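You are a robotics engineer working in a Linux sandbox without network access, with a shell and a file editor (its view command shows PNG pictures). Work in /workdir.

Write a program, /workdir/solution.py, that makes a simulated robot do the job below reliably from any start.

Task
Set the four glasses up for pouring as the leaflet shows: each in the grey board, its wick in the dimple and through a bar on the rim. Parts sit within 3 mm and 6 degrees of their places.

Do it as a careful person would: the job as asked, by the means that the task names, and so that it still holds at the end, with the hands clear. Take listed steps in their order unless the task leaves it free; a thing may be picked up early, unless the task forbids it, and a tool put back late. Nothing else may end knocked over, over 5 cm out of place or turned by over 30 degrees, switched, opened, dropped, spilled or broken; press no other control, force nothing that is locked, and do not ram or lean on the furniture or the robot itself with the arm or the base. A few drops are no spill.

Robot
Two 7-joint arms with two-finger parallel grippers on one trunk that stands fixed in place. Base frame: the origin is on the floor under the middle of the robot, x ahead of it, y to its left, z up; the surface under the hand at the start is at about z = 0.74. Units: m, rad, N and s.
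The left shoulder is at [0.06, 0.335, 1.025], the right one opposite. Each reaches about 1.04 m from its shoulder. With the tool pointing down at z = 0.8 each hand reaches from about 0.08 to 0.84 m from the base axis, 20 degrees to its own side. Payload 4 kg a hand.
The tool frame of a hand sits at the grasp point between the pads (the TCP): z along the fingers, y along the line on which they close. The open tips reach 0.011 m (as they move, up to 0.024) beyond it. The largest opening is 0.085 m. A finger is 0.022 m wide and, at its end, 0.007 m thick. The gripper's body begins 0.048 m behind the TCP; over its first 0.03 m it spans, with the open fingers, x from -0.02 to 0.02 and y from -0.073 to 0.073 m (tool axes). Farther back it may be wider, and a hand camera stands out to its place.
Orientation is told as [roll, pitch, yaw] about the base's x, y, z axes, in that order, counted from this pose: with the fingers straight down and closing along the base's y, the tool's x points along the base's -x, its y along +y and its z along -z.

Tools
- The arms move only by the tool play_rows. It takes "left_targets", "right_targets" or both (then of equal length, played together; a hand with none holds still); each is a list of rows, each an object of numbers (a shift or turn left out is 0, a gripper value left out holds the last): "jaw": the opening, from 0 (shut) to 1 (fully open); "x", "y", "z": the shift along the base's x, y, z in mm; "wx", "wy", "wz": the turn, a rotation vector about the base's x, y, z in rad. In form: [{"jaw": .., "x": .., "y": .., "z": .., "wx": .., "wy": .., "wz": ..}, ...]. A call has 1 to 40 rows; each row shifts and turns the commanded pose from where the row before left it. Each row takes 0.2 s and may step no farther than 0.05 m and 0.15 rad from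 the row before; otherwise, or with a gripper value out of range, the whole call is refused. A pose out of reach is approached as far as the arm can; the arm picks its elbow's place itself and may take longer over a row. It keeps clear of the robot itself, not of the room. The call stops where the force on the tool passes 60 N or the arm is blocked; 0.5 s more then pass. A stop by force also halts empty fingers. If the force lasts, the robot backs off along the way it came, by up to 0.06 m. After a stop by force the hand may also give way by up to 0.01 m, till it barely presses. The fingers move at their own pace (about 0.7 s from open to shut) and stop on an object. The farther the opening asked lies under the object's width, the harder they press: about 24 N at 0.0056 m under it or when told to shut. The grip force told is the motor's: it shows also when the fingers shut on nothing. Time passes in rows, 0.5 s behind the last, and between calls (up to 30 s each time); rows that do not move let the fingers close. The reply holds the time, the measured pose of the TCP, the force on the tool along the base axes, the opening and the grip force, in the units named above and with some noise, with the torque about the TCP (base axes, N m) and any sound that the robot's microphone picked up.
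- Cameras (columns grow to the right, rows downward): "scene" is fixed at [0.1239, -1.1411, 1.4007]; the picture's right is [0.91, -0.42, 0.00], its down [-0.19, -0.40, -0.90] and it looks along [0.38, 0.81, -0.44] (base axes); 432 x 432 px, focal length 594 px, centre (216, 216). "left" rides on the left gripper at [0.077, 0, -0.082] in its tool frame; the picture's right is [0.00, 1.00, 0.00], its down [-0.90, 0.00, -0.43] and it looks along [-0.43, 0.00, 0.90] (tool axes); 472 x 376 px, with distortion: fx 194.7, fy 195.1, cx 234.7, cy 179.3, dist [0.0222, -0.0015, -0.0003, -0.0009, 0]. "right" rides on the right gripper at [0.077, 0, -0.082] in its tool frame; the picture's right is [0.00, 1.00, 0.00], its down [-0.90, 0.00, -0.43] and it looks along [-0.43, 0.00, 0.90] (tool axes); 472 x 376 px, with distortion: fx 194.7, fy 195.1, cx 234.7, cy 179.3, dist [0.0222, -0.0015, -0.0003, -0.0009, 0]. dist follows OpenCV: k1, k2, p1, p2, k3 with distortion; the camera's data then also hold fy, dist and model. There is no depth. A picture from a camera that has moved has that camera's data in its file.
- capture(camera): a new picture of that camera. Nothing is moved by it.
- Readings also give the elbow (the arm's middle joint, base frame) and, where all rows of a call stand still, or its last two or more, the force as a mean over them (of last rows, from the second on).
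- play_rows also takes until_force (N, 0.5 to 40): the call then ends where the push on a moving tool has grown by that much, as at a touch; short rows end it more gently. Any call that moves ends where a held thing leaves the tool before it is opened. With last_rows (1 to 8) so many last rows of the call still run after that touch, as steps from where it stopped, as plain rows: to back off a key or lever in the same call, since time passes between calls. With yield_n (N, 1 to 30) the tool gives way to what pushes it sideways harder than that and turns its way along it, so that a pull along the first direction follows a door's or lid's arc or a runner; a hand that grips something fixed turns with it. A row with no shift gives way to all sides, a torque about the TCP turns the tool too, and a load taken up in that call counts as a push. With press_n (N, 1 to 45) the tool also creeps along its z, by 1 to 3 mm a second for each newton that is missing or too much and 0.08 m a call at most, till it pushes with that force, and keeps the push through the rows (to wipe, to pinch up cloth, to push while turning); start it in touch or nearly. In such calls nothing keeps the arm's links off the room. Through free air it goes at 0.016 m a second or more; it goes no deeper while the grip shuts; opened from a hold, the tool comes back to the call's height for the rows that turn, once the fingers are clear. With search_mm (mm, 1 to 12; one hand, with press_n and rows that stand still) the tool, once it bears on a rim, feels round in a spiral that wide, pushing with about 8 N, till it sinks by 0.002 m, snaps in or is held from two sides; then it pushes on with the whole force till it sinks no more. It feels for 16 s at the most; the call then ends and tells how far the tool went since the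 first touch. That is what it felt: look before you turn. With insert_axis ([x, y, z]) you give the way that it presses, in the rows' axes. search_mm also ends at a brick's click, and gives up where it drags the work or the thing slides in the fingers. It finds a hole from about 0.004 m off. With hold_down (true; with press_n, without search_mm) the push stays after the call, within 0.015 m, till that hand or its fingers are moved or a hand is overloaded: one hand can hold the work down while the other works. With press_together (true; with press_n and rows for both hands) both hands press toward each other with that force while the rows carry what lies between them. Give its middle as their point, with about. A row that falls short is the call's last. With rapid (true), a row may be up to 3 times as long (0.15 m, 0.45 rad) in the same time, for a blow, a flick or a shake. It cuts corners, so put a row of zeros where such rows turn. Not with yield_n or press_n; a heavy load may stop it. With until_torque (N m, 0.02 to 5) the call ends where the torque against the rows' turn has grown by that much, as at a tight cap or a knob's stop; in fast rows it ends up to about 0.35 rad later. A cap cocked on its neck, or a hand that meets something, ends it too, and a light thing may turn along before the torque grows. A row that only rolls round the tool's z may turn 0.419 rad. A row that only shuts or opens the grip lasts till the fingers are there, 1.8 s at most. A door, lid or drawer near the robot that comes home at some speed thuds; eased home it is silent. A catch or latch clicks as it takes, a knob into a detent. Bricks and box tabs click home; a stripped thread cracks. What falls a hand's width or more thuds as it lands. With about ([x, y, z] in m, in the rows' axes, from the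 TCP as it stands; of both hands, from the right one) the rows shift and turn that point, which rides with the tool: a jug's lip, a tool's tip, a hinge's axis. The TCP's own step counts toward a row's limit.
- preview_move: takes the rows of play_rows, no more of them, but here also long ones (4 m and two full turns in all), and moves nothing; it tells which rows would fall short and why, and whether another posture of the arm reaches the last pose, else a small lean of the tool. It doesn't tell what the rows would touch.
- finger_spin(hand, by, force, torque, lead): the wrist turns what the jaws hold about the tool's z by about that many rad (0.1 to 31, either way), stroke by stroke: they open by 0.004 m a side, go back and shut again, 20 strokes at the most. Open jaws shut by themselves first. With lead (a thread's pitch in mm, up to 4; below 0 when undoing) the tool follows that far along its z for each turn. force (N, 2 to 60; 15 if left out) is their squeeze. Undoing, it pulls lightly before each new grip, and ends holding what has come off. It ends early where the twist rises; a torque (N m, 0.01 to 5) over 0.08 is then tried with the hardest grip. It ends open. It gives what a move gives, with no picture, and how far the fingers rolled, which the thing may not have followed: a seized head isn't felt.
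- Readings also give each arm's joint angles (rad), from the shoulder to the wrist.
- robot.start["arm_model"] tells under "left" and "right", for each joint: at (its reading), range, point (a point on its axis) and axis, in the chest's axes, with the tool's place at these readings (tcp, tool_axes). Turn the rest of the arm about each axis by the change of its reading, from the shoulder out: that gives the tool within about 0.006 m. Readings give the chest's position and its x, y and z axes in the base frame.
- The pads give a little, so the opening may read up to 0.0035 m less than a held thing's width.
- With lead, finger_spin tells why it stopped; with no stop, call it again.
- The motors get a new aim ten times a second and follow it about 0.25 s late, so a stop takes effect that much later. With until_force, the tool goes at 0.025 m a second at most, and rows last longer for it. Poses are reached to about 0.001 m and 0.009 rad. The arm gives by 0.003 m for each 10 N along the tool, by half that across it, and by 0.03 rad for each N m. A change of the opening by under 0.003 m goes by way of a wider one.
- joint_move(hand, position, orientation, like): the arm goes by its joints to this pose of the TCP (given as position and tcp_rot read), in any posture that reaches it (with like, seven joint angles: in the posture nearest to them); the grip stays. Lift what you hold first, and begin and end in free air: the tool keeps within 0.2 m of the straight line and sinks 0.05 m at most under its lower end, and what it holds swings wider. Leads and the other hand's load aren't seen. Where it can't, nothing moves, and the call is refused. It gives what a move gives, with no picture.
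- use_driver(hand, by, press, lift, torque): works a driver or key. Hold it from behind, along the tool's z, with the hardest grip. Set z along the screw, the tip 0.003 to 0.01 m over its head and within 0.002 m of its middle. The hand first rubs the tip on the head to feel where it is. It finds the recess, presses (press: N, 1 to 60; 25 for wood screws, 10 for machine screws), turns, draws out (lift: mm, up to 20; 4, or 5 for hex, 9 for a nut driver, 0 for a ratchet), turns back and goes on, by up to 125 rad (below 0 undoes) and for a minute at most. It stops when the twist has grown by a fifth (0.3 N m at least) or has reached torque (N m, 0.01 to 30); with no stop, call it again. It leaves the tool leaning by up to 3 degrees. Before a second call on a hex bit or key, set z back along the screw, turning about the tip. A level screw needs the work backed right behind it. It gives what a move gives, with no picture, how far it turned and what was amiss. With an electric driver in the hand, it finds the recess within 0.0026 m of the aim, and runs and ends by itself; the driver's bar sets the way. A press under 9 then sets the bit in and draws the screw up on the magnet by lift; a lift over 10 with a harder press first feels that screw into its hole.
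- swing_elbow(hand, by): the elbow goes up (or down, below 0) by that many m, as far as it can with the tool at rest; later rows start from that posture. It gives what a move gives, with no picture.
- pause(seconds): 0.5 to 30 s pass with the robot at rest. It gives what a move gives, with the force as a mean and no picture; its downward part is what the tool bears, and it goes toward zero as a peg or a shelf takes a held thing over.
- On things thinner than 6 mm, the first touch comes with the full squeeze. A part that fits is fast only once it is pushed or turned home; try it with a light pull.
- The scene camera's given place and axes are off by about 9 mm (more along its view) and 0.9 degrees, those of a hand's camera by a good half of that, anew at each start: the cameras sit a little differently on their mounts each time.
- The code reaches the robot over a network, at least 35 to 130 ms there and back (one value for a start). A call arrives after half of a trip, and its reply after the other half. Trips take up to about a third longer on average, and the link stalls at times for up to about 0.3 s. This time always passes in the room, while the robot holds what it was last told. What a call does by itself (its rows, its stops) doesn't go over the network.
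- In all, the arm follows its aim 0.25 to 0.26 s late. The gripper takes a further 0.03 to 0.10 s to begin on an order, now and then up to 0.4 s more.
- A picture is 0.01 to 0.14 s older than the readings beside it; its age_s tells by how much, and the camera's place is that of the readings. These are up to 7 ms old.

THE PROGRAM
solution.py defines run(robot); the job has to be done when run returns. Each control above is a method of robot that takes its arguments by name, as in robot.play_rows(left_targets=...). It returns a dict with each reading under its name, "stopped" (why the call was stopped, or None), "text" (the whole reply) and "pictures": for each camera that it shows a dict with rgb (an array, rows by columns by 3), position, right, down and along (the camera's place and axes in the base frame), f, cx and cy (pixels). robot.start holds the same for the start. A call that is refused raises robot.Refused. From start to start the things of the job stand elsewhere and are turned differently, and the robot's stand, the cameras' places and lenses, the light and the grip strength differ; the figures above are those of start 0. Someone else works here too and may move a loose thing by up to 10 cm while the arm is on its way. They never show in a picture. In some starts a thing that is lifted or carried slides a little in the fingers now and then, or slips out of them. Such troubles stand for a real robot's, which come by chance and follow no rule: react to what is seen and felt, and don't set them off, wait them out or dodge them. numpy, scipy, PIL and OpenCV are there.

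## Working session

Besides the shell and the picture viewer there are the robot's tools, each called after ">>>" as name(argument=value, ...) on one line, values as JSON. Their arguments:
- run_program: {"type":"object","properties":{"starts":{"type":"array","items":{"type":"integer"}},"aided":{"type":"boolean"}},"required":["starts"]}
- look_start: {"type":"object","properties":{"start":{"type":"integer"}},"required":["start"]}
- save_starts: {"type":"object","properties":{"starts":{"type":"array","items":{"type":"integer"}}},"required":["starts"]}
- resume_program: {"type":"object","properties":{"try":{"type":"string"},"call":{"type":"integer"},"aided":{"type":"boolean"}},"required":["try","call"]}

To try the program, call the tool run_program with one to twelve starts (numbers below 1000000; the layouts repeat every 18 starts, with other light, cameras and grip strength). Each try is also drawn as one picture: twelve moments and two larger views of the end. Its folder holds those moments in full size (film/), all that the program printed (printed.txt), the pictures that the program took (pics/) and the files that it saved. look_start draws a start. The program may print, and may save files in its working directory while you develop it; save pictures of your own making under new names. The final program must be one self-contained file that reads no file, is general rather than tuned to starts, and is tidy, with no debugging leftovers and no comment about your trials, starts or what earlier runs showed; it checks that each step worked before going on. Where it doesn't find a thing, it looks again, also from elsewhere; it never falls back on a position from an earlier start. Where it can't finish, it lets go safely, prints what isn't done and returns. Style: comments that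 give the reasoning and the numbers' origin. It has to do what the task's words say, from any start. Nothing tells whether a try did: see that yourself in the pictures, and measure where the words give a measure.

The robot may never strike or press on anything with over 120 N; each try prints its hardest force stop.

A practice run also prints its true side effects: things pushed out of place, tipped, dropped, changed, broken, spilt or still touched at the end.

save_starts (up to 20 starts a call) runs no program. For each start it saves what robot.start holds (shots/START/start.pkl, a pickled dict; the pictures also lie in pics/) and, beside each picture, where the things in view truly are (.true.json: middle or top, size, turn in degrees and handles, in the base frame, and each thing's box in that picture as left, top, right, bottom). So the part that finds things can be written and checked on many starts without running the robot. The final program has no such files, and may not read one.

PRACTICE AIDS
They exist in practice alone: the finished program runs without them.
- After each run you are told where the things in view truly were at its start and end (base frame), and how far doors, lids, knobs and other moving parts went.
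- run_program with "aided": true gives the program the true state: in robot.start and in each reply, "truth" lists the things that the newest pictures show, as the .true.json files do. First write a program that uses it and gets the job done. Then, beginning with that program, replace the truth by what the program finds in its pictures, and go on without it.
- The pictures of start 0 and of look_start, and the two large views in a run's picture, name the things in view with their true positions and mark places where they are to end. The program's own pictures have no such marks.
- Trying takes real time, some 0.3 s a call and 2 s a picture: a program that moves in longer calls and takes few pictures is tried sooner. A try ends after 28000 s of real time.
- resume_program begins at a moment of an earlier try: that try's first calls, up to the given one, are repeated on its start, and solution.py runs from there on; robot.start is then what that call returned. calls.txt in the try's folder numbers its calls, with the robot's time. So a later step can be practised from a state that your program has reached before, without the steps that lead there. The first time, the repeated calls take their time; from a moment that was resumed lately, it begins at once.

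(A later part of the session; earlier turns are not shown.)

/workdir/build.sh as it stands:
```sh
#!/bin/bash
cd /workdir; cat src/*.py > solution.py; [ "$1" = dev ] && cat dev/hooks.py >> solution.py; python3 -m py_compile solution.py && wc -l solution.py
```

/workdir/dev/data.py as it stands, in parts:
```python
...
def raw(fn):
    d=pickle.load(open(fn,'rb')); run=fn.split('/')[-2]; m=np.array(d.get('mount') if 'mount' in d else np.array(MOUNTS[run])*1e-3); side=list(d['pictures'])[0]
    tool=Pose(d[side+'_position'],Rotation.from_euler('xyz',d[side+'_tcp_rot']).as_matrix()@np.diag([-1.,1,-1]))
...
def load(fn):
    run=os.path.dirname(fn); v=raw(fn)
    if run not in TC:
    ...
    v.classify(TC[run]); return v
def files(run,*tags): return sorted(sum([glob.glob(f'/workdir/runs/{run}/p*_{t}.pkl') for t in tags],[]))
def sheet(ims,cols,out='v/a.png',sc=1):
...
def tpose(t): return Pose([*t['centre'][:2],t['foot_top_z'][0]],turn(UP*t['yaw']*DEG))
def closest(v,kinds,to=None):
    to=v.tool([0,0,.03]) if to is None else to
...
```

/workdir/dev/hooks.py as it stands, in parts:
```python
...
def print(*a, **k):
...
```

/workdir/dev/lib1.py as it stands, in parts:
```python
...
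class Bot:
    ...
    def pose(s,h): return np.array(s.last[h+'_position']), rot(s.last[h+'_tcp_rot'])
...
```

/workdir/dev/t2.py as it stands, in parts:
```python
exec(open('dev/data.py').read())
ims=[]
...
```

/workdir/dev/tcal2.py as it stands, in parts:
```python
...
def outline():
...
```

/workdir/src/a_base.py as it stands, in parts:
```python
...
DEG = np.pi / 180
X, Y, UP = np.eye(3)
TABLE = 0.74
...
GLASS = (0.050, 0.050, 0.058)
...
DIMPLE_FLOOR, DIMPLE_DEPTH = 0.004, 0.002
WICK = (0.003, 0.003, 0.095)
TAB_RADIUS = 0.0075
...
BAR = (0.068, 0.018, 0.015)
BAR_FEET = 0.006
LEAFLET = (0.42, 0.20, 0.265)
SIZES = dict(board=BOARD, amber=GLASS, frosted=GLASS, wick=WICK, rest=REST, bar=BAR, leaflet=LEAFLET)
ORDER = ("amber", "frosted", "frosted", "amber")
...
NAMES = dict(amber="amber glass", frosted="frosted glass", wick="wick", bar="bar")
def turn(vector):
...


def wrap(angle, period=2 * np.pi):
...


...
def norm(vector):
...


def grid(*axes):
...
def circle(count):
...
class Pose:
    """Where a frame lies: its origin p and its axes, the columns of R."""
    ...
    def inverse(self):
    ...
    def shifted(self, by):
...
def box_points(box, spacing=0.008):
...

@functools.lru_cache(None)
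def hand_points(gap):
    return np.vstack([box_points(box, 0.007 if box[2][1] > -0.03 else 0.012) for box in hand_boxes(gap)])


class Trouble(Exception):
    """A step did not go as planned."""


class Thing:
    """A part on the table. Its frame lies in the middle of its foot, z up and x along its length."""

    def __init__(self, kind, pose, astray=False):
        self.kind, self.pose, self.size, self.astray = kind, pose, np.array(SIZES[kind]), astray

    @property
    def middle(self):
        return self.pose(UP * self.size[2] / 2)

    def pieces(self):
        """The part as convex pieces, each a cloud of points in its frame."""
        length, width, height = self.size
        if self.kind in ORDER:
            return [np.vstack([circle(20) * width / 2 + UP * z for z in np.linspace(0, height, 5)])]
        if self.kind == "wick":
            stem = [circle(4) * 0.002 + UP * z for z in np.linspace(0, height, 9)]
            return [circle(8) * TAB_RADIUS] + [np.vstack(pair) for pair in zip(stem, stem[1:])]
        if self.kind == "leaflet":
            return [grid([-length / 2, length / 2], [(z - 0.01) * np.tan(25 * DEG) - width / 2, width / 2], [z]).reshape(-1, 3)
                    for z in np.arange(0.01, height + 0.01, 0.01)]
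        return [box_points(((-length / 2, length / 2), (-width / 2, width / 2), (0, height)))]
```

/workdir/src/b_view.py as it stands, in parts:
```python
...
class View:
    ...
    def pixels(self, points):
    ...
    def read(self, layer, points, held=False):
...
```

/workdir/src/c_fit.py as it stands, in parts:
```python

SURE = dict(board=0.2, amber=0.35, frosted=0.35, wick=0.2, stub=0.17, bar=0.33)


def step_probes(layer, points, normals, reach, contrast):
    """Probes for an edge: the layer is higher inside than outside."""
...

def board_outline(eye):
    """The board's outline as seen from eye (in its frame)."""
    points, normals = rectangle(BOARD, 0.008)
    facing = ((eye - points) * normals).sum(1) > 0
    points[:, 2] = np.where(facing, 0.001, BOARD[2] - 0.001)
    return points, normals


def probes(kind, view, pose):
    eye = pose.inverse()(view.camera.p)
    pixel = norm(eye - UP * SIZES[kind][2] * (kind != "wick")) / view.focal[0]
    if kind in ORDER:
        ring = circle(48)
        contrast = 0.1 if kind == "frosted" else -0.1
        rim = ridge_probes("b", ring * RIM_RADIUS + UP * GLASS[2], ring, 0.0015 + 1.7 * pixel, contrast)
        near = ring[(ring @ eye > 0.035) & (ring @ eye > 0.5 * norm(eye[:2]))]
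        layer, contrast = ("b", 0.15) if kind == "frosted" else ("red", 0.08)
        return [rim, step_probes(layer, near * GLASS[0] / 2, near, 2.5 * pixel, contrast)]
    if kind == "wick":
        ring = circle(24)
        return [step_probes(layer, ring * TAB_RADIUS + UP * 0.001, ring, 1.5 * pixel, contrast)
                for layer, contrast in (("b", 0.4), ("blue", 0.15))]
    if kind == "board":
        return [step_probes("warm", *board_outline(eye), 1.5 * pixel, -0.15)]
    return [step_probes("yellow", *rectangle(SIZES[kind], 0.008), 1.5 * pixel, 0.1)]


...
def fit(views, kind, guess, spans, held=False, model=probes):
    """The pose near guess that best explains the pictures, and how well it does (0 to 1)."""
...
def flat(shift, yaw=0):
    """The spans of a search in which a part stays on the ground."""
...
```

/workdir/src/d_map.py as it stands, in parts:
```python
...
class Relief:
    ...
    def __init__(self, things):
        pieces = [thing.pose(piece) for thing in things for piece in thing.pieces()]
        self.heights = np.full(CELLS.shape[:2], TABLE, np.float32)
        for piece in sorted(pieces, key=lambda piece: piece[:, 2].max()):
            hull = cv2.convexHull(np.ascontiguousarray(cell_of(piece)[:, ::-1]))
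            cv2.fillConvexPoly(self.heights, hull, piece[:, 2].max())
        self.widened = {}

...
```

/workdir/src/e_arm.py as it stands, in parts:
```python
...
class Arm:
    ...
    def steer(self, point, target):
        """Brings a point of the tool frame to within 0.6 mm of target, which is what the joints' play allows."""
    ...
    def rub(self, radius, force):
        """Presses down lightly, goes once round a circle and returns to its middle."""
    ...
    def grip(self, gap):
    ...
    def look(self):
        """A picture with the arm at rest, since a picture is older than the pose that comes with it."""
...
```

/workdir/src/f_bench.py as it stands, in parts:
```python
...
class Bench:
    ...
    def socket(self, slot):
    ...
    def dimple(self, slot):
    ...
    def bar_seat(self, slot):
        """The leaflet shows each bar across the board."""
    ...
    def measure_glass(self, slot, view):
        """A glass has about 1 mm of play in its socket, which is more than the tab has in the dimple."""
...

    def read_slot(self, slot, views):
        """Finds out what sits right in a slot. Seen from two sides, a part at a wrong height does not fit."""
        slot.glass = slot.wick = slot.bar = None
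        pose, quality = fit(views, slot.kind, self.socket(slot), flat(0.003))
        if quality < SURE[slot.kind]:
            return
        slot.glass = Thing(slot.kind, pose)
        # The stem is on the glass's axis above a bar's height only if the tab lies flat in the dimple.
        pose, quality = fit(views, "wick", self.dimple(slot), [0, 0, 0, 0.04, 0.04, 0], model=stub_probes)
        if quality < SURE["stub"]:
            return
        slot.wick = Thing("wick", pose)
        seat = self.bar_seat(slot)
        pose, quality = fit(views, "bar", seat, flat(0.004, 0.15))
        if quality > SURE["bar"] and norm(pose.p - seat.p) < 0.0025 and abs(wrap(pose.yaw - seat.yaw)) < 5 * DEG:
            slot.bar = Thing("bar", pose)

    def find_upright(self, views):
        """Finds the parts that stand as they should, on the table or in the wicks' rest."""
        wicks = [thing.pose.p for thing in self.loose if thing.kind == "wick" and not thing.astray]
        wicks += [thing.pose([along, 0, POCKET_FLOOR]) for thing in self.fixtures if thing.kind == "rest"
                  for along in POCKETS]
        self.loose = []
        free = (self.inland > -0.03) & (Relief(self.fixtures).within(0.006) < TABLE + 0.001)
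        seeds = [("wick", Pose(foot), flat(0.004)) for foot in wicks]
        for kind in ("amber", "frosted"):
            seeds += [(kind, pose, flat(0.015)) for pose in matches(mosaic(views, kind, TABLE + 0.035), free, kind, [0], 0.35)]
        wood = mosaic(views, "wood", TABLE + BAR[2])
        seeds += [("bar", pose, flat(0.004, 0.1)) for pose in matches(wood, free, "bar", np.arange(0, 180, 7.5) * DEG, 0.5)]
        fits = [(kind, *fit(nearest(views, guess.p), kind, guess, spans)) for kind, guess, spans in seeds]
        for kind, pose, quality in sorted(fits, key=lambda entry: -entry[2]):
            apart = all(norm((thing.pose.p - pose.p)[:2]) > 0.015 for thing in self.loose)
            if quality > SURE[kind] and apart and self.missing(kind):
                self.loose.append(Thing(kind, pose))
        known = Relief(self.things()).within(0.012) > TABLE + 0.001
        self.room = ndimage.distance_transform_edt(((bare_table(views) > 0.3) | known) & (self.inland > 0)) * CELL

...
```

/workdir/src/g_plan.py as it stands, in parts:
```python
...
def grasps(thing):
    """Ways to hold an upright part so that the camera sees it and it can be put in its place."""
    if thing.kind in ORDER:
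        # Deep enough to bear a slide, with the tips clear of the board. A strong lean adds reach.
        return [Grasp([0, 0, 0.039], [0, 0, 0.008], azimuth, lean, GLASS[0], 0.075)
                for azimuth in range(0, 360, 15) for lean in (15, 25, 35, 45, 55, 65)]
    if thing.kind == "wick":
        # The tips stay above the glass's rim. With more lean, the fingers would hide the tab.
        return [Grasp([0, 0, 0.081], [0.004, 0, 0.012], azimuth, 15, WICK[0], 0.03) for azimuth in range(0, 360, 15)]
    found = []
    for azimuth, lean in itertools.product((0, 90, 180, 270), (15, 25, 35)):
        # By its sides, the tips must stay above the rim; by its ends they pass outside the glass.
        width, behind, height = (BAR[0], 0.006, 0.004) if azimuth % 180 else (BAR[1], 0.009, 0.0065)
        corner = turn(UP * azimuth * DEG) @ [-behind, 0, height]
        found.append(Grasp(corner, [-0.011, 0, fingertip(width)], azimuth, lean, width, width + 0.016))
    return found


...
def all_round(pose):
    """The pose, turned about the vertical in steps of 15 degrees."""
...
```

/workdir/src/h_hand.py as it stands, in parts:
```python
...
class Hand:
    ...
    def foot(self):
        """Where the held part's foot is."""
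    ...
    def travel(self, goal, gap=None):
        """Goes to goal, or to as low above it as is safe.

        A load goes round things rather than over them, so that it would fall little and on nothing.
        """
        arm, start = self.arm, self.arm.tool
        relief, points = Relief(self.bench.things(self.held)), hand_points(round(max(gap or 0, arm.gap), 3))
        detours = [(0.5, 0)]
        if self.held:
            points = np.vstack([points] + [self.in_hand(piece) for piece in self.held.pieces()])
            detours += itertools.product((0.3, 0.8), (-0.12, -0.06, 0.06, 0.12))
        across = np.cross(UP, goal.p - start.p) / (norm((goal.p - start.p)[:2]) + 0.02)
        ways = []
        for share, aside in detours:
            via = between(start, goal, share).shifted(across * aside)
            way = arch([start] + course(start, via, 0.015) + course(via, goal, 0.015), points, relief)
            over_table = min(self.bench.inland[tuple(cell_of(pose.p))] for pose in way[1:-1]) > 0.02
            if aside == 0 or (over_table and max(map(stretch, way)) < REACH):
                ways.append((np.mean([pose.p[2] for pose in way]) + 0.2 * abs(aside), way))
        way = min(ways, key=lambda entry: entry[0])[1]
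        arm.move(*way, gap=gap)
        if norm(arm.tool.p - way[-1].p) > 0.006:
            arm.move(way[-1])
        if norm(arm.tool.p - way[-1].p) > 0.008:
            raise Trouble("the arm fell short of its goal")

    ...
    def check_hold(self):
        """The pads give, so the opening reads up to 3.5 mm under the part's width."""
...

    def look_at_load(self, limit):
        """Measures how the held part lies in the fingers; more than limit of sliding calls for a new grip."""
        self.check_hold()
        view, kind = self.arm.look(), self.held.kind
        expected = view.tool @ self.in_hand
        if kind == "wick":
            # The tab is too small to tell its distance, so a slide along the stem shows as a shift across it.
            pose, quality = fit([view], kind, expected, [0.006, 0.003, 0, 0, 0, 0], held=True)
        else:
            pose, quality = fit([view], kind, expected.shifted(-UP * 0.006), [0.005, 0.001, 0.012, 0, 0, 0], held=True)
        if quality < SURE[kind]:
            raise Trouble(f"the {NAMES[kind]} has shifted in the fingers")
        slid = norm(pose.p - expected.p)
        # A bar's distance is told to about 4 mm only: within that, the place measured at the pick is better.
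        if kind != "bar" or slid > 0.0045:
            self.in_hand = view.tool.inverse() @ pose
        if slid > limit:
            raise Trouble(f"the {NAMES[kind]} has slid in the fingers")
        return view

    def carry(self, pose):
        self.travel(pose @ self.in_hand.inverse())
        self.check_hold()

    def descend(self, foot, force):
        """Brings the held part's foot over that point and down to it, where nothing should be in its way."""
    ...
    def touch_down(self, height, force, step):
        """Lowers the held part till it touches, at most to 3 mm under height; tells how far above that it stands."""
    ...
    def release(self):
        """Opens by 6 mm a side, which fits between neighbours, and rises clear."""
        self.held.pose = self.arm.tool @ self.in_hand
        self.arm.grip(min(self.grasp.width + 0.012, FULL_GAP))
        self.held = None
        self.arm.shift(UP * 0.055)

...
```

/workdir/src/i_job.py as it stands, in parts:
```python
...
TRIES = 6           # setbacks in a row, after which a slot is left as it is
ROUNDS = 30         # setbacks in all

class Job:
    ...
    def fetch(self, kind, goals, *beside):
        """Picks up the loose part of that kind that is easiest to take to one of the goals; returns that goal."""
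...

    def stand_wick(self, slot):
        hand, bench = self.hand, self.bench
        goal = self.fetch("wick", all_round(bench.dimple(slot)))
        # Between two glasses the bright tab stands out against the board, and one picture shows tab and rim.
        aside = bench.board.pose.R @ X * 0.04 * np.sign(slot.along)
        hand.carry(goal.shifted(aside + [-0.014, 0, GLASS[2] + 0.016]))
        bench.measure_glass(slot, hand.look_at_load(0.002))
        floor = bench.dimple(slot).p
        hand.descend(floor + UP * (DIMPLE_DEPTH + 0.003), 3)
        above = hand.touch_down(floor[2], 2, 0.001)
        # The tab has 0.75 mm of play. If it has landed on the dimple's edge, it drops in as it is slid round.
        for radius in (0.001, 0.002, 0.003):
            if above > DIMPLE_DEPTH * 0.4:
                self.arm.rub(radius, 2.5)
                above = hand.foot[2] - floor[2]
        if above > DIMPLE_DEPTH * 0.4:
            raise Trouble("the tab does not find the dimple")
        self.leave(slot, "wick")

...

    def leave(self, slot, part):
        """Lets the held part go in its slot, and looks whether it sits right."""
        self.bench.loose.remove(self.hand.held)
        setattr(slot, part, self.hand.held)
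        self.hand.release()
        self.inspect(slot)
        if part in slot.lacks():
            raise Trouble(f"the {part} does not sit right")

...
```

View /workdir/v/a.png

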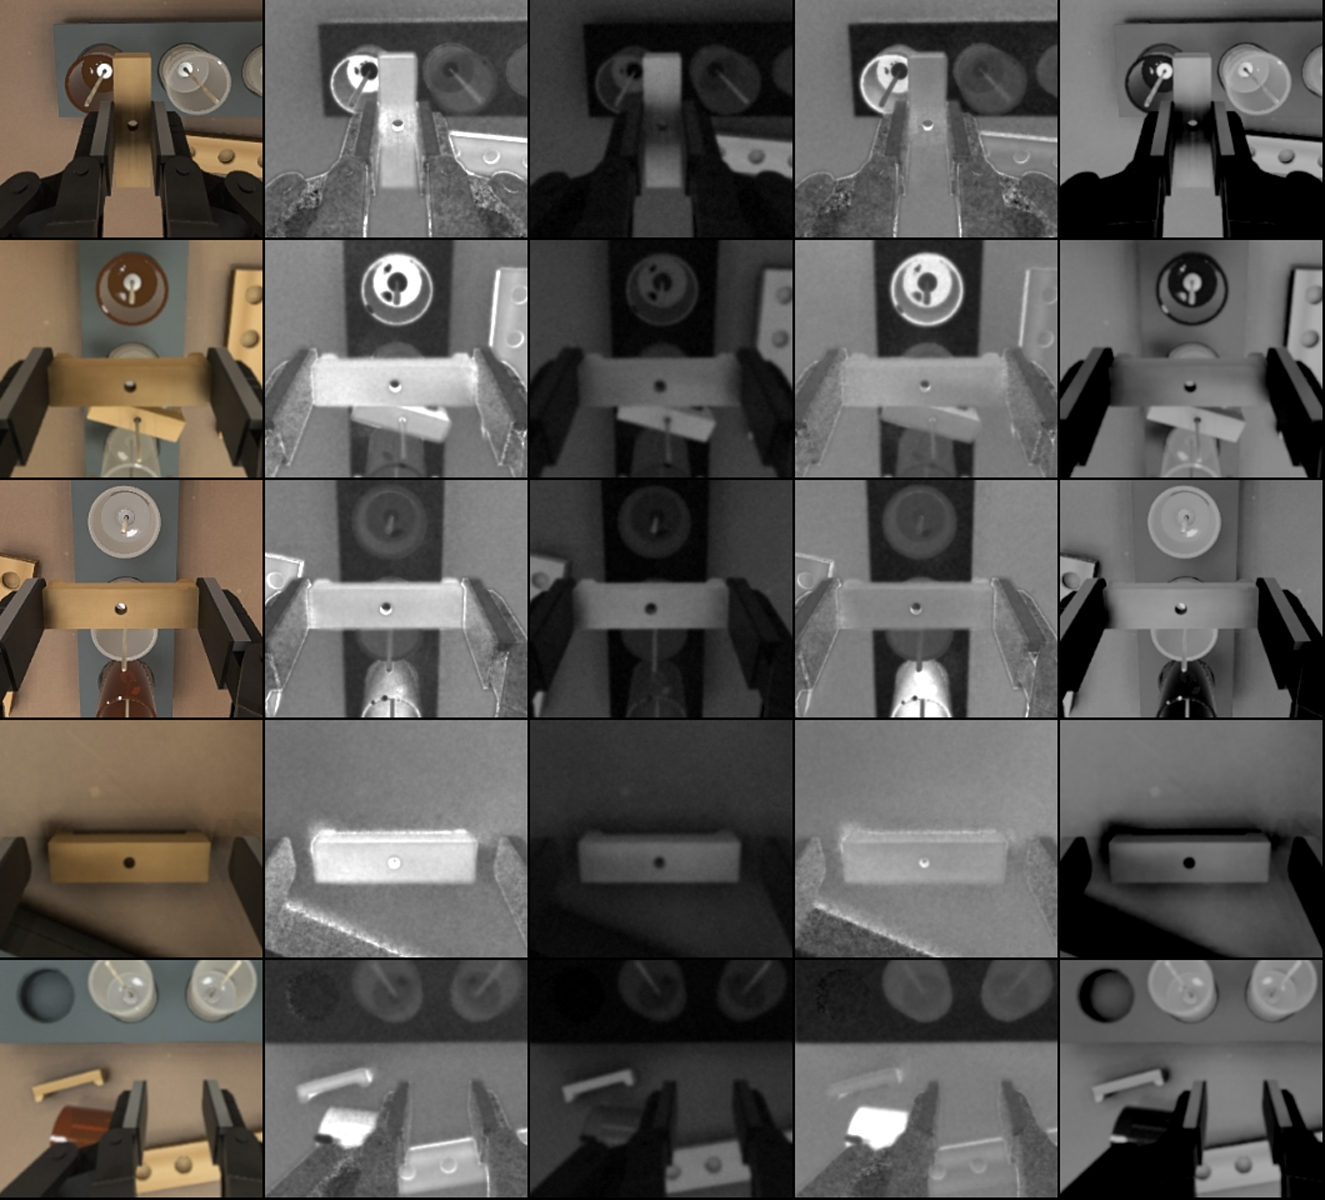

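```bash
cd /workdir && cat > dev/t3.py <<'EOF'
exec(open('dev/data.py').read())
ims=[]
def zoom(v,p,r=45,sc=4):
    u=v.pixels(np.array(p)).round().astype(int); im=cv2.copyMakeBorder(v.rgb[...,::-1],r,r,r,r,0)[u[1]:u[1]+2*r,u[0]:u[0]+2*r]
    im=cv2.resize(im*1.2,None,fx=sc,fy=sc,interpolation=cv2.INTER_CUBIC).clip(0,255).astype(np.uint8); cv2.putText(im,v.name[4:],(3,12),0,.45,(0,255,0),1); return im
for n in (71,72,79,80,81,82):
    v=load(f'runs/014_start10/p{n:03d}_inspect.pkl')
    if n==71: print([t for t in v.truth if t['tilt']>10])
    ims.append(zoom(v,[.62,-.085,.76]))
f=sorted(glob.glob('runs/007_start6/p*.pkl')); k=0
for fn in f:
    v=raw(fn); t=[t for t in v.truth if t['tilt']>60 and 'glass' in t['name']]
    if t:
        u=v.pixels(np.array(t[0]['centre']))
        if 40<u[0]<430 and 40<u[1]<230 and norm(v.camera.p-t[0]['centre'])<.3 and k<3: ims.append(zoom(v,t[0]['centre'])); k+=1
sheet(ims,3)
EOF
python3 dev/t3.py
```

```text
[{'name': 'wick bar', 'centre': [0.642, -0.067, 0.749], 'size': [0.068, 0.018, 0.015], 'yaw': -76.0, 'tilt': 90, 'foot_top_z': [0.74, 0.758]}, {'name': 'amber glass', 'centre': [0.596, -0.093, 0.765], 'size': [0.05, 0.049, 0.058], 'yaw': 172.0, 'tilt': 90, 'foot_top_z': [0.735, 0.795]}]
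```

View /workdir/v/a.png

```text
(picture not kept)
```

```bash
cd /workdir && cp -r src old/src_v2 && python3 - <<'EOF'
import re
def sub(f,a,b,n=1):
    s=open(f).read(); assert s.count(a)>=1,(f,a); open(f,'w').write(s.replace(a,b) if n==0 else s.replace(a,b,n))
f='src/a_base.py'
s=open(f).read()
i=s.index('    def pieces(self):')
s=s[:i].rstrip()+'\n'
s=s.replace('''class Trouble(Exception):''','''@functools.lru_cache(None)
def pieces(kind):
    """A thing as convex pieces, each a cloud of points in its frame."""
    length, width, height = SIZES[kind]
    if kind in ORDER:
        return [np.vstack([circle(32) * width / 2 + UP * z for z in np.linspace(0, height, 4)])]
    if kind == "wick":
        stem = [circle(4) * 0.002 + UP * z for z in np.linspace(0, height, 9)]
        return [circle(8) * TAB_RADIUS] + [np.vstack(pair) for pair in zip(stem, stem[1:])]
    if kind == "leaflet":
        # It leans back by 25 degrees; the hand may pass over its foot.
        return [grid([-length / 2, length / 2], [(z - 0.01) * np.tan(25 * DEG) - width / 2, width / 2], [z]).reshape(-1, 3)
                for z in np.arange(0.01, height + 0.01, 0.01)]
    spans = [((-length / 2, length / 2), (0, height))]
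    if kind == "bar":
        spans = [((-length / 2, length / 2), (BAR_FEET, height)), ((-length / 2, -BAR_SPAN / 2), (0, BAR_FEET)),
                 ((BAR_SPAN / 2, length / 2), (0, BAR_FEET))]
    return [box_points((x, (-width / 2, width / 2), z)) for x, z in spans]


class Trouble(Exception):''')
s=s.replace('BAR_FEET = 0.006\n','BAR_FEET, BAR_SPAN = 0.006, 0.054\n')
open(f,'w').write(s)
sub('src/d_map.py','pieces = [thing.pose(piece) for thing in things for piece in thing.pieces()]','clouds = [thing.pose(piece) for thing in things for piece in pieces(thing.kind)]')
sub('src/d_map.py','sorted(pieces, key','sorted(clouds, key')
sub('src/h_hand.py','self.held.pieces()','pieces(self.held.kind)')
sub('src/h_hand.py','thing.pieces()','pieces(thing.kind)')
f='src/c_fit.py'
s=open(f).read()
i,j=s.index('def board_outline'),s.index('def probes(')
s=s[:i]+'''def outline(kind, eye, count):
    """Points on a thing's outline as seen from eye, and the outward normals there; all in the thing's frame."""
    ahead = UP * SIZES[kind][2] / 2 - eye
    across = np.linalg.svd(ahead[None])[2][1:].T
    cones = []
    for piece in pieces(kind):
        shadow = (piece - eye) @ across / ((piece - eye) @ ahead)[:, None]
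        hull = cv2.convexHull(shadow.astype(np.float32), returnPoints=False)[:, 0]
        starts, ends = piece[hull], piece[np.roll(hull, -1)]
        normals = np.cross(starts - eye, ends - eye)
        normals *= (np.sign(normals @ (eye - piece.mean(0))) / norm(normals))[:, None]
        cones.append((starts, ends, normals, norm(shadow[hull] - shadow[np.roll(hull, -1)])))
    starts, ends, normals, lengths = map(np.concatenate, zip(*cones))
    places = np.interp((np.arange(count) + 0.5) / count * lengths.sum(), np.r_[0, lengths.cumsum()], np.arange(len(lengths) + 1))
    edge = places.astype(int)
    points, normals = starts[edge] + (ends - starts)[edge] * (places % 1)[:, None], normals[edge]
    # Where one piece lies in front of another, its edge is no part of the outline.
    covered = np.any([((points + normals * 0.001 - eye) @ cone[2].T).max(1) < 0 for cone in cones], 0)
    return points[~covered], normals[~covered]


def outline_probes(kind, view, pose):
    """Probes for a thing in any attitude, with the layer in which all its faces differ from table and board."""
    eye = pose.inverse()(view.camera.p)
    layer, contrast = OUTLINES[kind]
    return [step_probes(layer, *outline(kind, eye, 100 if kind == "board" else 60), 1.5 * norm(eye) / view.focal[0], contrast)]


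'''+s[j:]
s=s.replace('''        return [step_probes("warm", *board_outline(eye), 1.5 * pixel, -0.15)]''','''        return outline_probes(kind, view, pose)''')
s=s.replace('''SURE = dict(board=0.2, amber=0.35, frosted=0.35, wick=0.2, stub=0.17, bar=0.33)
''','''SURE = dict(board=0.2, amber=0.35, frosted=0.35, seated=0.13, wick=0.2, stub=0.4, bar=0.33)
OUTLINES = dict(board=("warm", -0.15), amber=("red", 0.1), frosted=("b", 0.15), bar=("blue", -0.1))''')
open(f,'w').write(s)
EOF
cat > dev/tbar.py <<'EOF'
exec(open('dev/data.py').read())
import time
for run in ('014_start6','014_start8','014_start10','014_start12'):
    out=[]
    for f in files(run,'look_at_load'):
        v=raw(f)
        if not(.016<v.gap<.02 or v.gap>.06): continue
        v=load(f); t=closest(v,('bar',)); P=Pose(np.array(t['centre'])-UP*.0075,turn(UP*t['yaw']*DEG)); s=f"{v.gap*1e3:.0f} "
        for model in (probes,outline_probes):
            for spans in ([.005,.001,.012,0,0,0],[.006,.002,0,0,0,0]):
                p,q=fit([v],'bar',P.shifted(-UP*.005*(spans[2]>0)),spans,held=True,model=model); s+=f" | {np.round((p.p-P.p)*1e3,1)} {q:.2f}"
        print(run,s)
    for f in files(run,'look_at_load')[:4]:
        v=load(f); t=closest(v,('board',))
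        if t and v.gap>.04:
            P=tpose(t);P.p[2]=TABLE; p,q=fit([v],'board',P,flat(.006,.024)); print('   board',(p.p-P.p)*1e3,round(q,2))
EOF
export OMP_NUM_THREADS=1; time python3 dev/tbar.py
```

```text
014_start6 18  | [ 0.7 -0.7  0.3] 0.59 | [ 0.6 -0.7  0.2] 0.59 | [ 0.5 -0.6  0.4] 0.53 | [0.  0.2 0. ] 0.52
014_start6 68  | [ 0.3 -0.5 -2.1] 0.38 | [0.3 0.6 0.2] 0.33 | [0.4 1.2 1.6] 0.67 | [0.7 0.6 0.2] 0.64
014_start6 18  | [ 1.4 -0.2  1. ] 0.58 | [ 1.1 -0.2  0.3] 0.57 | [ 0.6 -0.2  0.3] 0.61 | [ 0.7 -0.4  0.2] 0.59
014_start6 18  | [ 1.9 -0.5  6.8] 0.53 | [ 1.8 -0.2  0.5] 0.41 | [ 0.5  0.7 -8.5] 0.45 | [-0.  1. -0.] 0.43
014_start6 18  | [1.3 0.  5.4] 0.55 | [1.7 0.2 0.4] 0.42 | [0.6 0.6 4.7] 0.44 | [ 0.   1.5 -0. ] 0.44
014_start6 18  | [ 1.9 -0.6  6.1] 0.54 | [ 2.  -0.4  0.5] 0.41 | [ 0.4  0.6 -6.3] 0.45 | [0.4 0.8 0.1] 0.45
014_start6 18  | [ 1.5 -0.3  5. ] 0.55 | [ 1.8 -0.1  0.5] 0.43 | [ 0.2  1.2 -0. ] 0.47 | [0.2 1.2 0.1] 0.47
014_start6 18  | [ 1.6 -0.6  7.8] 0.54 | [ 1.3 -0.3  0.4] 0.43 | [ 0.3  0.6 -8.3] 0.44 | [-0.1  1.  -0. ] 0.42
014_start6 18  | [ 0.8 -0.5  5.8] 0.56 | [ 1.1 -0.3  0.3] 0.42 | [-0.1  1.1  0.1] 0.46 | [-0.1  1.  -0. ] 0.46
   board [-1.14  0.38  0.  ] 0.11
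   board [ 0.11 -0.94  0.  ] 0.46
   board [ 0.48 -0.23  0.  ] 0.42
   board [ 0.11 -1.5   0.  ] 0.43
014_start8 18  | [3.4 0.4 1.2] 0.57 | [3.2 0.5 0.9] 0.57 | [ 0.9  0.7 -0.2] 0.55 | [1.6 1.5 0.4] 0.51
014_start8 18  | [ 3.1 -0.   1.5] 0.60 | [2.8 0.  0.8] 0.59 | [ 1.1  0.3 -0.4] 0.58 | [ 1.4 -0.3  0.4] 0.57
014_start8 18  | [3.8 0.3 2.2] 0.58 | [3.3 0.4 0.9] 0.56 | [ 1.6  0.2 -0.7] 0.55 | [1.8 0.2 0.5] 0.55
014_start8 18  | [ 3.4 -0.2  2.9] 0.58 | [ 2.4 -0.2  0.6] 0.55 | [ 1.6  0.4 -0.8] 0.43 | [1.8 0.3 0.5] 0.43
014_start8 18  | [2.9 0.7 1.5] 0.59 | [2.4 0.7 0.7] 0.58 | [ 0.5  0.3 -0.7] 0.47 | [0.4 0.3 0.1] 0.46
   board [1.86 0.3  0.  ] 0.41
   board [ 0.48 -0.26  0.  ] 0.45
   board [ 0.98 -1.83  0.  ] 0.14
   board [ 0.77 -0.95  0.  ] 0.43
014_start10 18  | [1.6 0.2 2.2] 0.55 | [0.9 0.2 0.2] 0.53 | [ 0.6 -0.1 -1. ] 0.47 | [ 0.7 -0.2  0.2] 0.47
014_start10 18  | [ 2.3 -0.1  2.4] 0.57 | [ 1.5 -0.2  0.4] 0.55 | [ 1. -0.  1.] 0.56 | [ 0.9 -0.   0.2] 0.56
014_start10 18  | [ 1.9 -0.5  2.1] 0.56 | [ 1.2 -0.7  0.3] 0.55 | [ 0.6 -0.4 -0.5] 0.58 | [ 0.5 -0.4  0.1] 0.58
014_start10 68  | [ 0.7  3.1 -2.5] 0.33 | [0.6 2.4 0.6] 0.30 | [0.4 1.1 1.6] 0.56 | [0.6 0.5 0.1] 0.55
014_start10 18  | [ 2.4 -0.1  2.2] 0.54 | [ 1.5 -0.2  0.4] 0.52 | [ 1.  -0.1  4.6] 0.54 | [2.5 0.4 0.7] 0.44
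   board [-0.11  0.02  0.  ] 0.12
   board [ 0.02 -0.4   0.  ] 0.42
   board [ 0.53 -1.33  0.  ] 0.51
   board [0.4  0.29 0.  ] 0.41
014_start12 18  | [ 2.4 -0.3  1.1] 0.56 | [ 2.2 -0.4  0.6] 0.55 | [ 1.2 -0.6 -0.9] 0.50 | [ 1.8 -0.   0.5] 0.48
014_start12 18  | [ 2.5 -0.2  1.7] 0.54 | [ 1.9 -0.2  0.5] 0.52 | [ 0.9 -0.4  0. ] 0.54 | [ 1.  -0.4  0.3] 0.53
014_start12 18  | [2.4 0.  2.1] 0.55 | [1.7 0.1 0.5] 0.53 | [1.  0.1 1. ] 0.48 | [1.1 0.1 0.3] 0.48
014_start12 68  | [ 0.7 -4.1 -2.5] 0.30 | [-0.6 -6.1  1.7] 0.22 | [ 0.4 -1.3 -0.6] 0.52 | [ 0.7 -1.6  0.4] 0.51
014_start12 68  | [ 0.6 -3.6 -2.1] 0.30 | [ 0.5 -1.6  0.4] 0.23 | [-0.5  0.5 -3.2] 0.55 | [ 0.4 -1.5  0.4] 0.53
014_start12 68  | [ 0.2 -4.3 -1.9] 0.29 | [-0.1 -5.3  1.4] 0.25 | [-0.   0.7 -4.7] 0.41 | [ 0.8 -1.   0.3] 0.40
014_start12 68  | [ 0.8  3.8 -1.5] 0.34 | [0.8 4.8 1.3] 0.28 | [1.1 1.7 1.4] 0.56 | [1.2 1.2 0.3] 0.55
   board [1.45 0.37 0.  ] 0.27
   board [ 0.44 -0.8   0.  ] 0.43
   board [ 1.09 -1.8   0.  ] 0.37
   board [ 1.   -0.69  0.  ] 0.42
real	0m8.031s
user	0m6.679s
sys	0m0.767s
```

```bash
cd /workdir && cat > dev/ed.py <<'EOF'
def sub(f,a,b):
    f='/workdir/src/'+f if '/' not in f else f
    s=open(f).read(); assert s.count(a)==1,(f,s.count(a),a); open(f,'w').write(s.replace(a,b))
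def between(f,a,b,new):
    f='/workdir/src/'+f if '/' not in f else f
    s=open(f).read(); i=s.index(a); j=s.index(b,i) if b else len(s); open(f,'w').write(s[:i]+new+s[j:])
EOF
python3 - <<'EOF'
exec(open('/workdir/dev/ed.py').read())
between('h_hand.py','    def look_at_load','    def carry','''    def look_at_load(self, limit):
        """Measures how the held part lies in the fingers; more than limit of sliding calls for a new grip."""
        self.check_hold()
        view, kind = self.arm.look(), self.held.kind
        expected = view.tool @ self.in_hand
        if kind in ORDER:
            pose, quality = fit([view], kind, expected.shifted(-UP * 0.006), [0.005, 0.001, 0.012, 0, 0, 0], held=True)
        elif kind == "wick":
            # Tab and bar are too small to tell their distance, so a slide downward shows as a shift across.
            pose, quality = fit([view], kind, expected, [0.006, 0.003, 0, 0, 0, 0], held=True)
        else:
            pose, quality = fit([view], kind, expected, [0.006, 0, 0, 0, 0, 0], held=True, model=outline_probes)
        if quality < SURE[kind]:
            raise Trouble(f"the {NAMES[kind]} has shifted in the fingers")
        if kind != "bar":       # a bar was measured better while it lay on the table
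            self.in_hand = view.tool.inverse() @ pose
        if norm(pose.p - expected.p) > limit:
            raise Trouble(f"the {NAMES[kind]} has slid in the fingers")
        return view

''')
sub('h_hand.py','''        """Opens by 6 mm a side, which fits between neighbours, and rises clear."""''','''        """Opens by 4 mm a side, which fits between neighbours, and rises clear."""''')
sub('h_hand.py','self.grasp.width + 0.012','self.grasp.width + 0.008')
sub('g_plan.py','(BAR[1], 0.009, 0.0065)','(BAR[1], 0.009, 0.0075)')
between('f_bench.py','    def read_slot','    def find_upright','''    def read_slot(self, slot, views):
        """Finds out what sits right in a slot. Seen from two sides, a part at a wrong height does not fit."""
        pose, quality = fit(views, slot.kind, self.socket(slot), flat(0.002))
        # When its wick went in, the glass was measured from close above, which is better than this.
        if slot.wick and norm(pose.p - slot.glass.pose.p) < 0.004:
            pose = slot.glass.pose
        slot.glass = slot.wick = slot.bar = None
        if quality < SURE["seated"]:
            return
        slot.glass = Thing(slot.kind, pose)
        # The stem is on the glass's axis above a bar's height only if the tab lies flat in the dimple.
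        pose, quality = fit(views, "wick", self.dimple(slot), [0, 0, 0, 0.04, 0.04, 0], model=stub_probes)
        if quality < SURE["stub"]:
            return
        slot.wick = Thing("wick", pose)
        seat = self.bar_seat(slot)
        pose, quality = fit(views, "bar", seat, flat(0.004, 0.15))
        # The task allows 3 mm and 6 degrees; the rest is left for the error of measuring.
        if quality > SURE["bar"] and norm(pose.p - seat.p) < 0.0025 and abs(wrap(pose.yaw - seat.yaw)) < 5 * DEG:
            slot.bar = Thing("bar", pose)

''')
between('i_job.py','    def stand_wick','    def leave','''    def hover(self, slot, goal, height, limit):
        """Brings the load between the slot's glass and its neighbour, where one picture shows load and rim.

        The bright tab also stands out there against the board.
        """
        aside = self.bench.board.pose.R @ X * 0.04 * np.sign(slot.along) - X * 0.014
        self.hand.carry(goal.shifted(aside + UP * height))
        self.bench.measure_glass(slot, self.hand.look_at_load(limit))

    def stand_wick(self, slot):
        hand, bench = self.hand, self.bench
        self.hover(slot, self.fetch("wick", all_round(bench.dimple(slot))), GLASS[2] + 0.016, 0.002)
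        floor = bench.dimple(slot).p
        hand.descend(floor + UP * (DIMPLE_DEPTH + 0.003), 3)
        above = hand.touch_down(floor[2], 2, 0.001)
        # The tab has 0.75 mm of play. If it has landed on the dimple's edge, it drops in as it is slid round.
        for radius in (0.001, 0.002, 0.003):
            if above > DIMPLE_DEPTH * 0.4:
                self.arm.rub(radius, 2.5)
                above = hand.foot[2] - floor[2]
        if above > DIMPLE_DEPTH * 0.4:
            raise Trouble("the tab does not find the dimple")
        self.leave(slot, "wick")

    def lay_bar(self, slot):
        hand, bench = self.hand, self.bench
        seat = bench.bar_seat(slot)
        wick_end = DIMPLE_FLOOR + WICK[2] - GLASS[2]        # over the rim
        goal = self.fetch("bar", [seat, seat @ Pose(R=turn(UP * np.pi))], slot.wick, slot.glass)
        self.hover(slot, goal, wick_end + 0.02, 0.004)
        seat = bench.bar_seat(slot).p
        # The countersink under the bar catches the wick's end from 3.5 mm off; the feet then go round the rim.
        hand.descend(seat + UP * (wick_end + BAR_FEET + 0.003), 2.5)
        hand.descend(seat + UP * (BAR_FEET + 0.003), 2.5)
        above = hand.touch_down(seat[2], 3, 0.002)
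        if above > BAR_FEET / 2:
            raise Trouble("the bar does not settle on the rim")
        # Let go from just above, the bar is centred once more, and the opening tips cannot catch inside the rim.
        self.arm.steer(hand.in_hand.p, seat + UP * (above + 0.0018))
        self.leave(slot, "bar")

''')
sub('i_job.py','ROUNDS = 30 ','ROUNDS = 7 ')
EOF
./build.sh dev
```

```text
1197 solution.py
```

>>> run_program(starts=[6,8,10,12], aided=true)

```text
start 6: the program ran to its end; ended at 809 s after 532 calls; force stops 0; side effects: none; picture: runs/015_start6/film.png
truly, at the start (base frame, m): amber glass middle [0.569, 0.14, 0.769], turned -23.0 degrees; tabbed wick middle [0.62, -0.191, 0.795], turned -103.0 degrees; wick bar middle [0.729, -0.412, 0.747], turned 3.0 degrees; frosted glass middle [0.592, -0.028, 0.769], turned -52.0 degrees; tabbed wick middle [0.61, -0.232, 0.795], turned -103.0 degrees; wick bar middle [0.847, -0.346, 0.747], turned -78.0 degrees; frosted glass middle [0.69, 0.097, 0.769], turned 174.0 degrees; tabbed wick middle [0.601, -0.273, 0.795], turned -103.0 degrees; wick bar middle [0.61, -0.445, 0.747], turned 134.0 degrees; amber glass middle [0.886, 0.122, 0.769], turned -131.0 degrees; tabbed wick middle [0.592, -0.314, 0.795], turned -103.0 degrees; wick bar middle [0.53, -0.389, 0.747], turned -106.0 degrees; wick rest middle [0.606, -0.252, 0.746], turned -103.0 degrees; pouring board middle [0.73, -0.17, 0.752], turned -90.0 degrees; gift tray middle [0.702, 0.375, 0.755], turned -90.0 degrees
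truly, at the end (base frame, m): amber glass middle [0.731, -0.05, 0.781], turned -24.0 degrees; tabbed wick middle [0.731, -0.05, 0.803], turned -177.0 degrees; wick bar middle [0.731, -0.049, 0.811], turned 0.0 degrees; frosted glass middle [0.73, -0.13, 0.781], turned -5.0 degrees; tabbed wick middle [0.731, -0.13, 0.804], turned -43.0 degrees; wick bar middle [0.73, -0.131, 0.811], turned 0.0 degrees; frosted glass middle [0.731, -0.21, 0.781], turned -133.0 degrees; tabbed wick middle [0.73, -0.21, 0.804], turned -42.0 degrees; wick bar middle [0.73, -0.208, 0.811], turned -180.0 degrees; amber glass middle [0.731, -0.29, 0.781], turned -117.0 degrees; tabbed wick middle [0.731, -0.291, 0.803], turned -103.0 degrees; wick bar middle [0.731, -0.291, 0.811], turned -180.0 degrees; wick rest middle [0.606, -0.252, 0.746], turned -103.0 degrees; pouring board middle [0.73, -0.17, 0.752], turned -90.0 degrees
Setback: the frosted glass has slid in the fingers
All four glasses are set up.

start 8: the program ran to its end; ended at 872 s after 563 calls; force stops 0; side effects: none; picture: runs/015_start8/film.png
truly, at the start (base frame, m): amber glass middle [0.514, 0.097, 0.769], turned -6.0 degrees; tabbed wick middle [0.537, -0.087, 0.795], turned -96.0 degrees; wick bar middle [0.485, -0.316, 0.747], turned -177.0 degrees; frosted glass middle [0.691, 0.108, 0.769], turned -167.0 degrees; tabbed wick middle [0.533, -0.129, 0.795], turned -96.0 degrees; wick bar middle [0.627, -0.439, 0.747], turned -173.0 degrees; frosted glass middle [0.611, 0.173, 0.769], turned 38.0 degrees; tabbed wick middle [0.528, -0.171, 0.795], turned -96.0 degrees; wick bar middle [0.734, -0.426, 0.747], turned 133.0 degrees; amber glass middle [0.778, 0.146, 0.769],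 turned -60.0 degrees; tabbed wick middle [0.524, -0.213, 0.795], turned -96.0 degrees; wick bar middle [0.626, -0.343, 0.747], turned -166.0 degrees; wick rest middle [0.53, -0.15, 0.746], turned -96.0 degrees; pouring board middle [0.63, -0.12, 0.752], turned -90.0 degrees; gift tray middle [0.602, 0.425, 0.755], turned -90.0 degrees; leaflet middle [0.893, -0.145, 0.873], turned -96.0 degrees
truly, at the end (base frame, m): amber glass middle [0.631, 0.0, 0.781], turned -6.0 degrees; tabbed wick middle [0.631, -0.001, 0.803], turned -38.0 degrees; wick bar middle [0.631, 0.0, 0.811], turned 180.0 degrees; frosted glass middle [0.63, -0.081, 0.781], turned -117.0 degrees; tabbed wick middle [0.63, -0.081, 0.803], turned -37.0 degrees; wick bar middle [0.629, -0.161, 0.811], turned 180.0 degrees; frosted glass middle [0.63, -0.161, 0.781], turned 83.0 degrees; tabbed wick middle [0.631, -0.24, 0.804], turned -101.0 degrees; wick bar middle [0.631, -0.239, 0.811], turned -180.0 degrees; amber glass middle [0.631, -0.24, 0.781], turned -32.0 degrees; tabbed wick middle [0.63, -0.161, 0.803], turned -139.0 degrees; wick bar middle [0.629, -0.081, 0.811], turned 180.0 degrees; wick rest middle [0.53, -0.15, 0.746], turned -96.0 degrees; pouring board middle [0.63, -0.12, 0.752], turned -90.0 degrees; gift tray middle [0.602, 0.425, 0.755], turned -90.0 degrees
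Setback: the glass does not enter its socket
Setback: stopped in row 4 (right hand): the held thing left the tool; the commanded pose is now the measured one
All four glasses are set up.

start 10: the program ran to its end; ended at 728 s after 477 calls; force stops 0; side effects: none; picture: runs/015_start10/film.png
truly, at the start (base frame, m): amber glass middle [0.76, 0.107, 0.769], turned 132.0 degrees; tabbed wick middle [0.555, -0.139, 0.795], turned -82.0 degrees; wick bar middle [0.615, -0.342, 0.747], turned 64.0 degrees; frosted glass middle [0.628, 0.068, 0.769], turned 30.0 degrees; tabbed wick middle [0.561, -0.181, 0.795], turned -82.0 degrees; wick bar middle [0.687, -0.431, 0.747], turned 2.0 degrees; frosted glass middle [0.62, -0.022, 0.769], turned 116.0 degrees; tabbed wick middle [0.567, -0.222, 0.795], turned -82.0 degrees; wick bar middle [0.712, -0.511, 0.747], turned -118.0 degrees; amber glass middle [0.614, 0.151, 0.769], turned 94.0 degrees; tabbed wick middle [0.573, -0.264, 0.795], turned -82.0 degrees; wick bar middle [0.833, -0.37, 0.747], turned 64.0 degrees; wick rest middle [0.564, -0.202, 0.746], turned -82.0 degrees; gift tray middle [0.702, 0.375, 0.755], turned -90.0 degrees
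truly, at the end (base frame, m): amber glass middle [0.731, -0.291, 0.781], turned 161.0 degrees; tabbed wick middle [0.731, -0.05, 0.804], turned -40.0 degrees; wick bar middle [0.731, -0.052, 0.811], turned 0.0 degrees; frosted glass middle [0.73, -0.211, 0.781], turned 75.0 degrees; tabbed wick middle [0.73, -0.13, 0.803], turned -40.0 degrees; wick bar middle [0.729, -0.131, 0.811], turned 0.0 degrees; frosted glass middle [0.729, -0.129, 0.781], turned 131.0 degrees; tabbed wick middle [0.731, -0.211, 0.804], turned -39.0 degrees; wick bar middle [0.73, -0.212, 0.811], turned -180.0 degrees; amber glass middle [0.731, -0.05, 0.781], turned 33.0 degrees; tabbed wick middle [0.731, -0.291, 0.803], turned -80.0 degrees; wick bar middle [0.731, -0.29, 0.811], turned 0.0 degrees; wick rest middle [0.564, -0.202, 0.746], turned -82.0 degrees; pouring board middle [0.73, -0.17, 0.752], turned -90.0 degrees
All four glasses are set up.

start 12: the program ran to its end; ended at 847 s after 524 calls; force stops 0; side effects: none; picture: runs/015_start12/film.png
truly, at the start (base frame, m): amber glass middle [0.514, 0.096, 0.769], turned -79.0 degrees; tabbed wick middle [0.571, -0.103, 0.795], turned -91.0 degrees; wick bar middle [0.528, -0.405, 0.747], turned 50.0 degrees; frosted glass middle [0.526, 0.017, 0.769], turned 141.0 degrees; tabbed wick middle [0.57, -0.145, 0.795], turned -91.0 degrees; wick bar middle [0.616, -0.392, 0.747], turned 134.0 degrees; frosted glass middle [0.681, 0.197, 0.769], turned -111.0 degrees; tabbed wick middle [0.569, -0.187, 0.795], turned -91.0 degrees; wick bar middle [0.778, -0.183, 0.747], turned 116.0 degrees; amber glass middle [0.713, 0.107, 0.769], turned -61.0 degrees; tabbed wick middle [0.569, -0.229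, 0.795], turned -91.0 degrees; wick bar middle [0.778, -0.311, 0.747], turned -101.0 degrees; wick rest middle [0.57, -0.166, 0.746], turned -91.0 degrees; pouring board middle [0.68, -0.12, 0.752], turned -90.0 degrees
truly, at the end (base frame, m): amber glass middle [0.68, -0.241, 0.781], turned -34.0 degrees; tabbed wick middle [0.68, -0.001, 0.803], turned -47.0 degrees; wick bar middle [0.528, -0.405, 0.747], turned 50.0 degrees; frosted glass middle [0.68, -0.081, 0.781], turned -129.0 degrees; tabbed wick middle [0.681, -0.081, 0.803], turned -47.0 degrees; wick bar middle [0.616, -0.392, 0.747], turned 134.0 degrees; frosted glass middle [0.68, -0.161, 0.781], turned -82.0 degrees; tabbed wick middle [0.68, -0.161, 0.803], turned -45.0 degrees; wick bar middle [0.778, -0.183, 0.747], turned 116.0 degrees; amber glass middle [0.679, 0.0, 0.781], turned -76.0 degrees; tabbed wick middle [0.585, -0.224, 0.8], turned -92.0 degrees; wick bar middle [0.799, -0.385, 0.747], turned -116.0 degrees; wick rest middle [0.57, -0.166, 0.746], turned -91.0 degrees; pouring board middle [0.68, -0.12, 0.752], turned -90.0 degrees; gift tray middle [0.652, 0.425, 0.755], turned -90.0 degrees
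Setback: stopped in row 9 (right hand): the held thing left the tool; the commanded pose is now the measured one
Setback: no wick shows within reach
Setback: no wick shows within reach
Setback: no wick shows within reach
Setback: no wick shows within reach
Setback: the wick is not where it was
Setback: the bar is not where it was
Not done: socket 1 from the left lacks its bar; socket 2 from the left lacks its bar; socket 3 from the left lacks its bar; socket 4 from the left lacks its wick, bar
```

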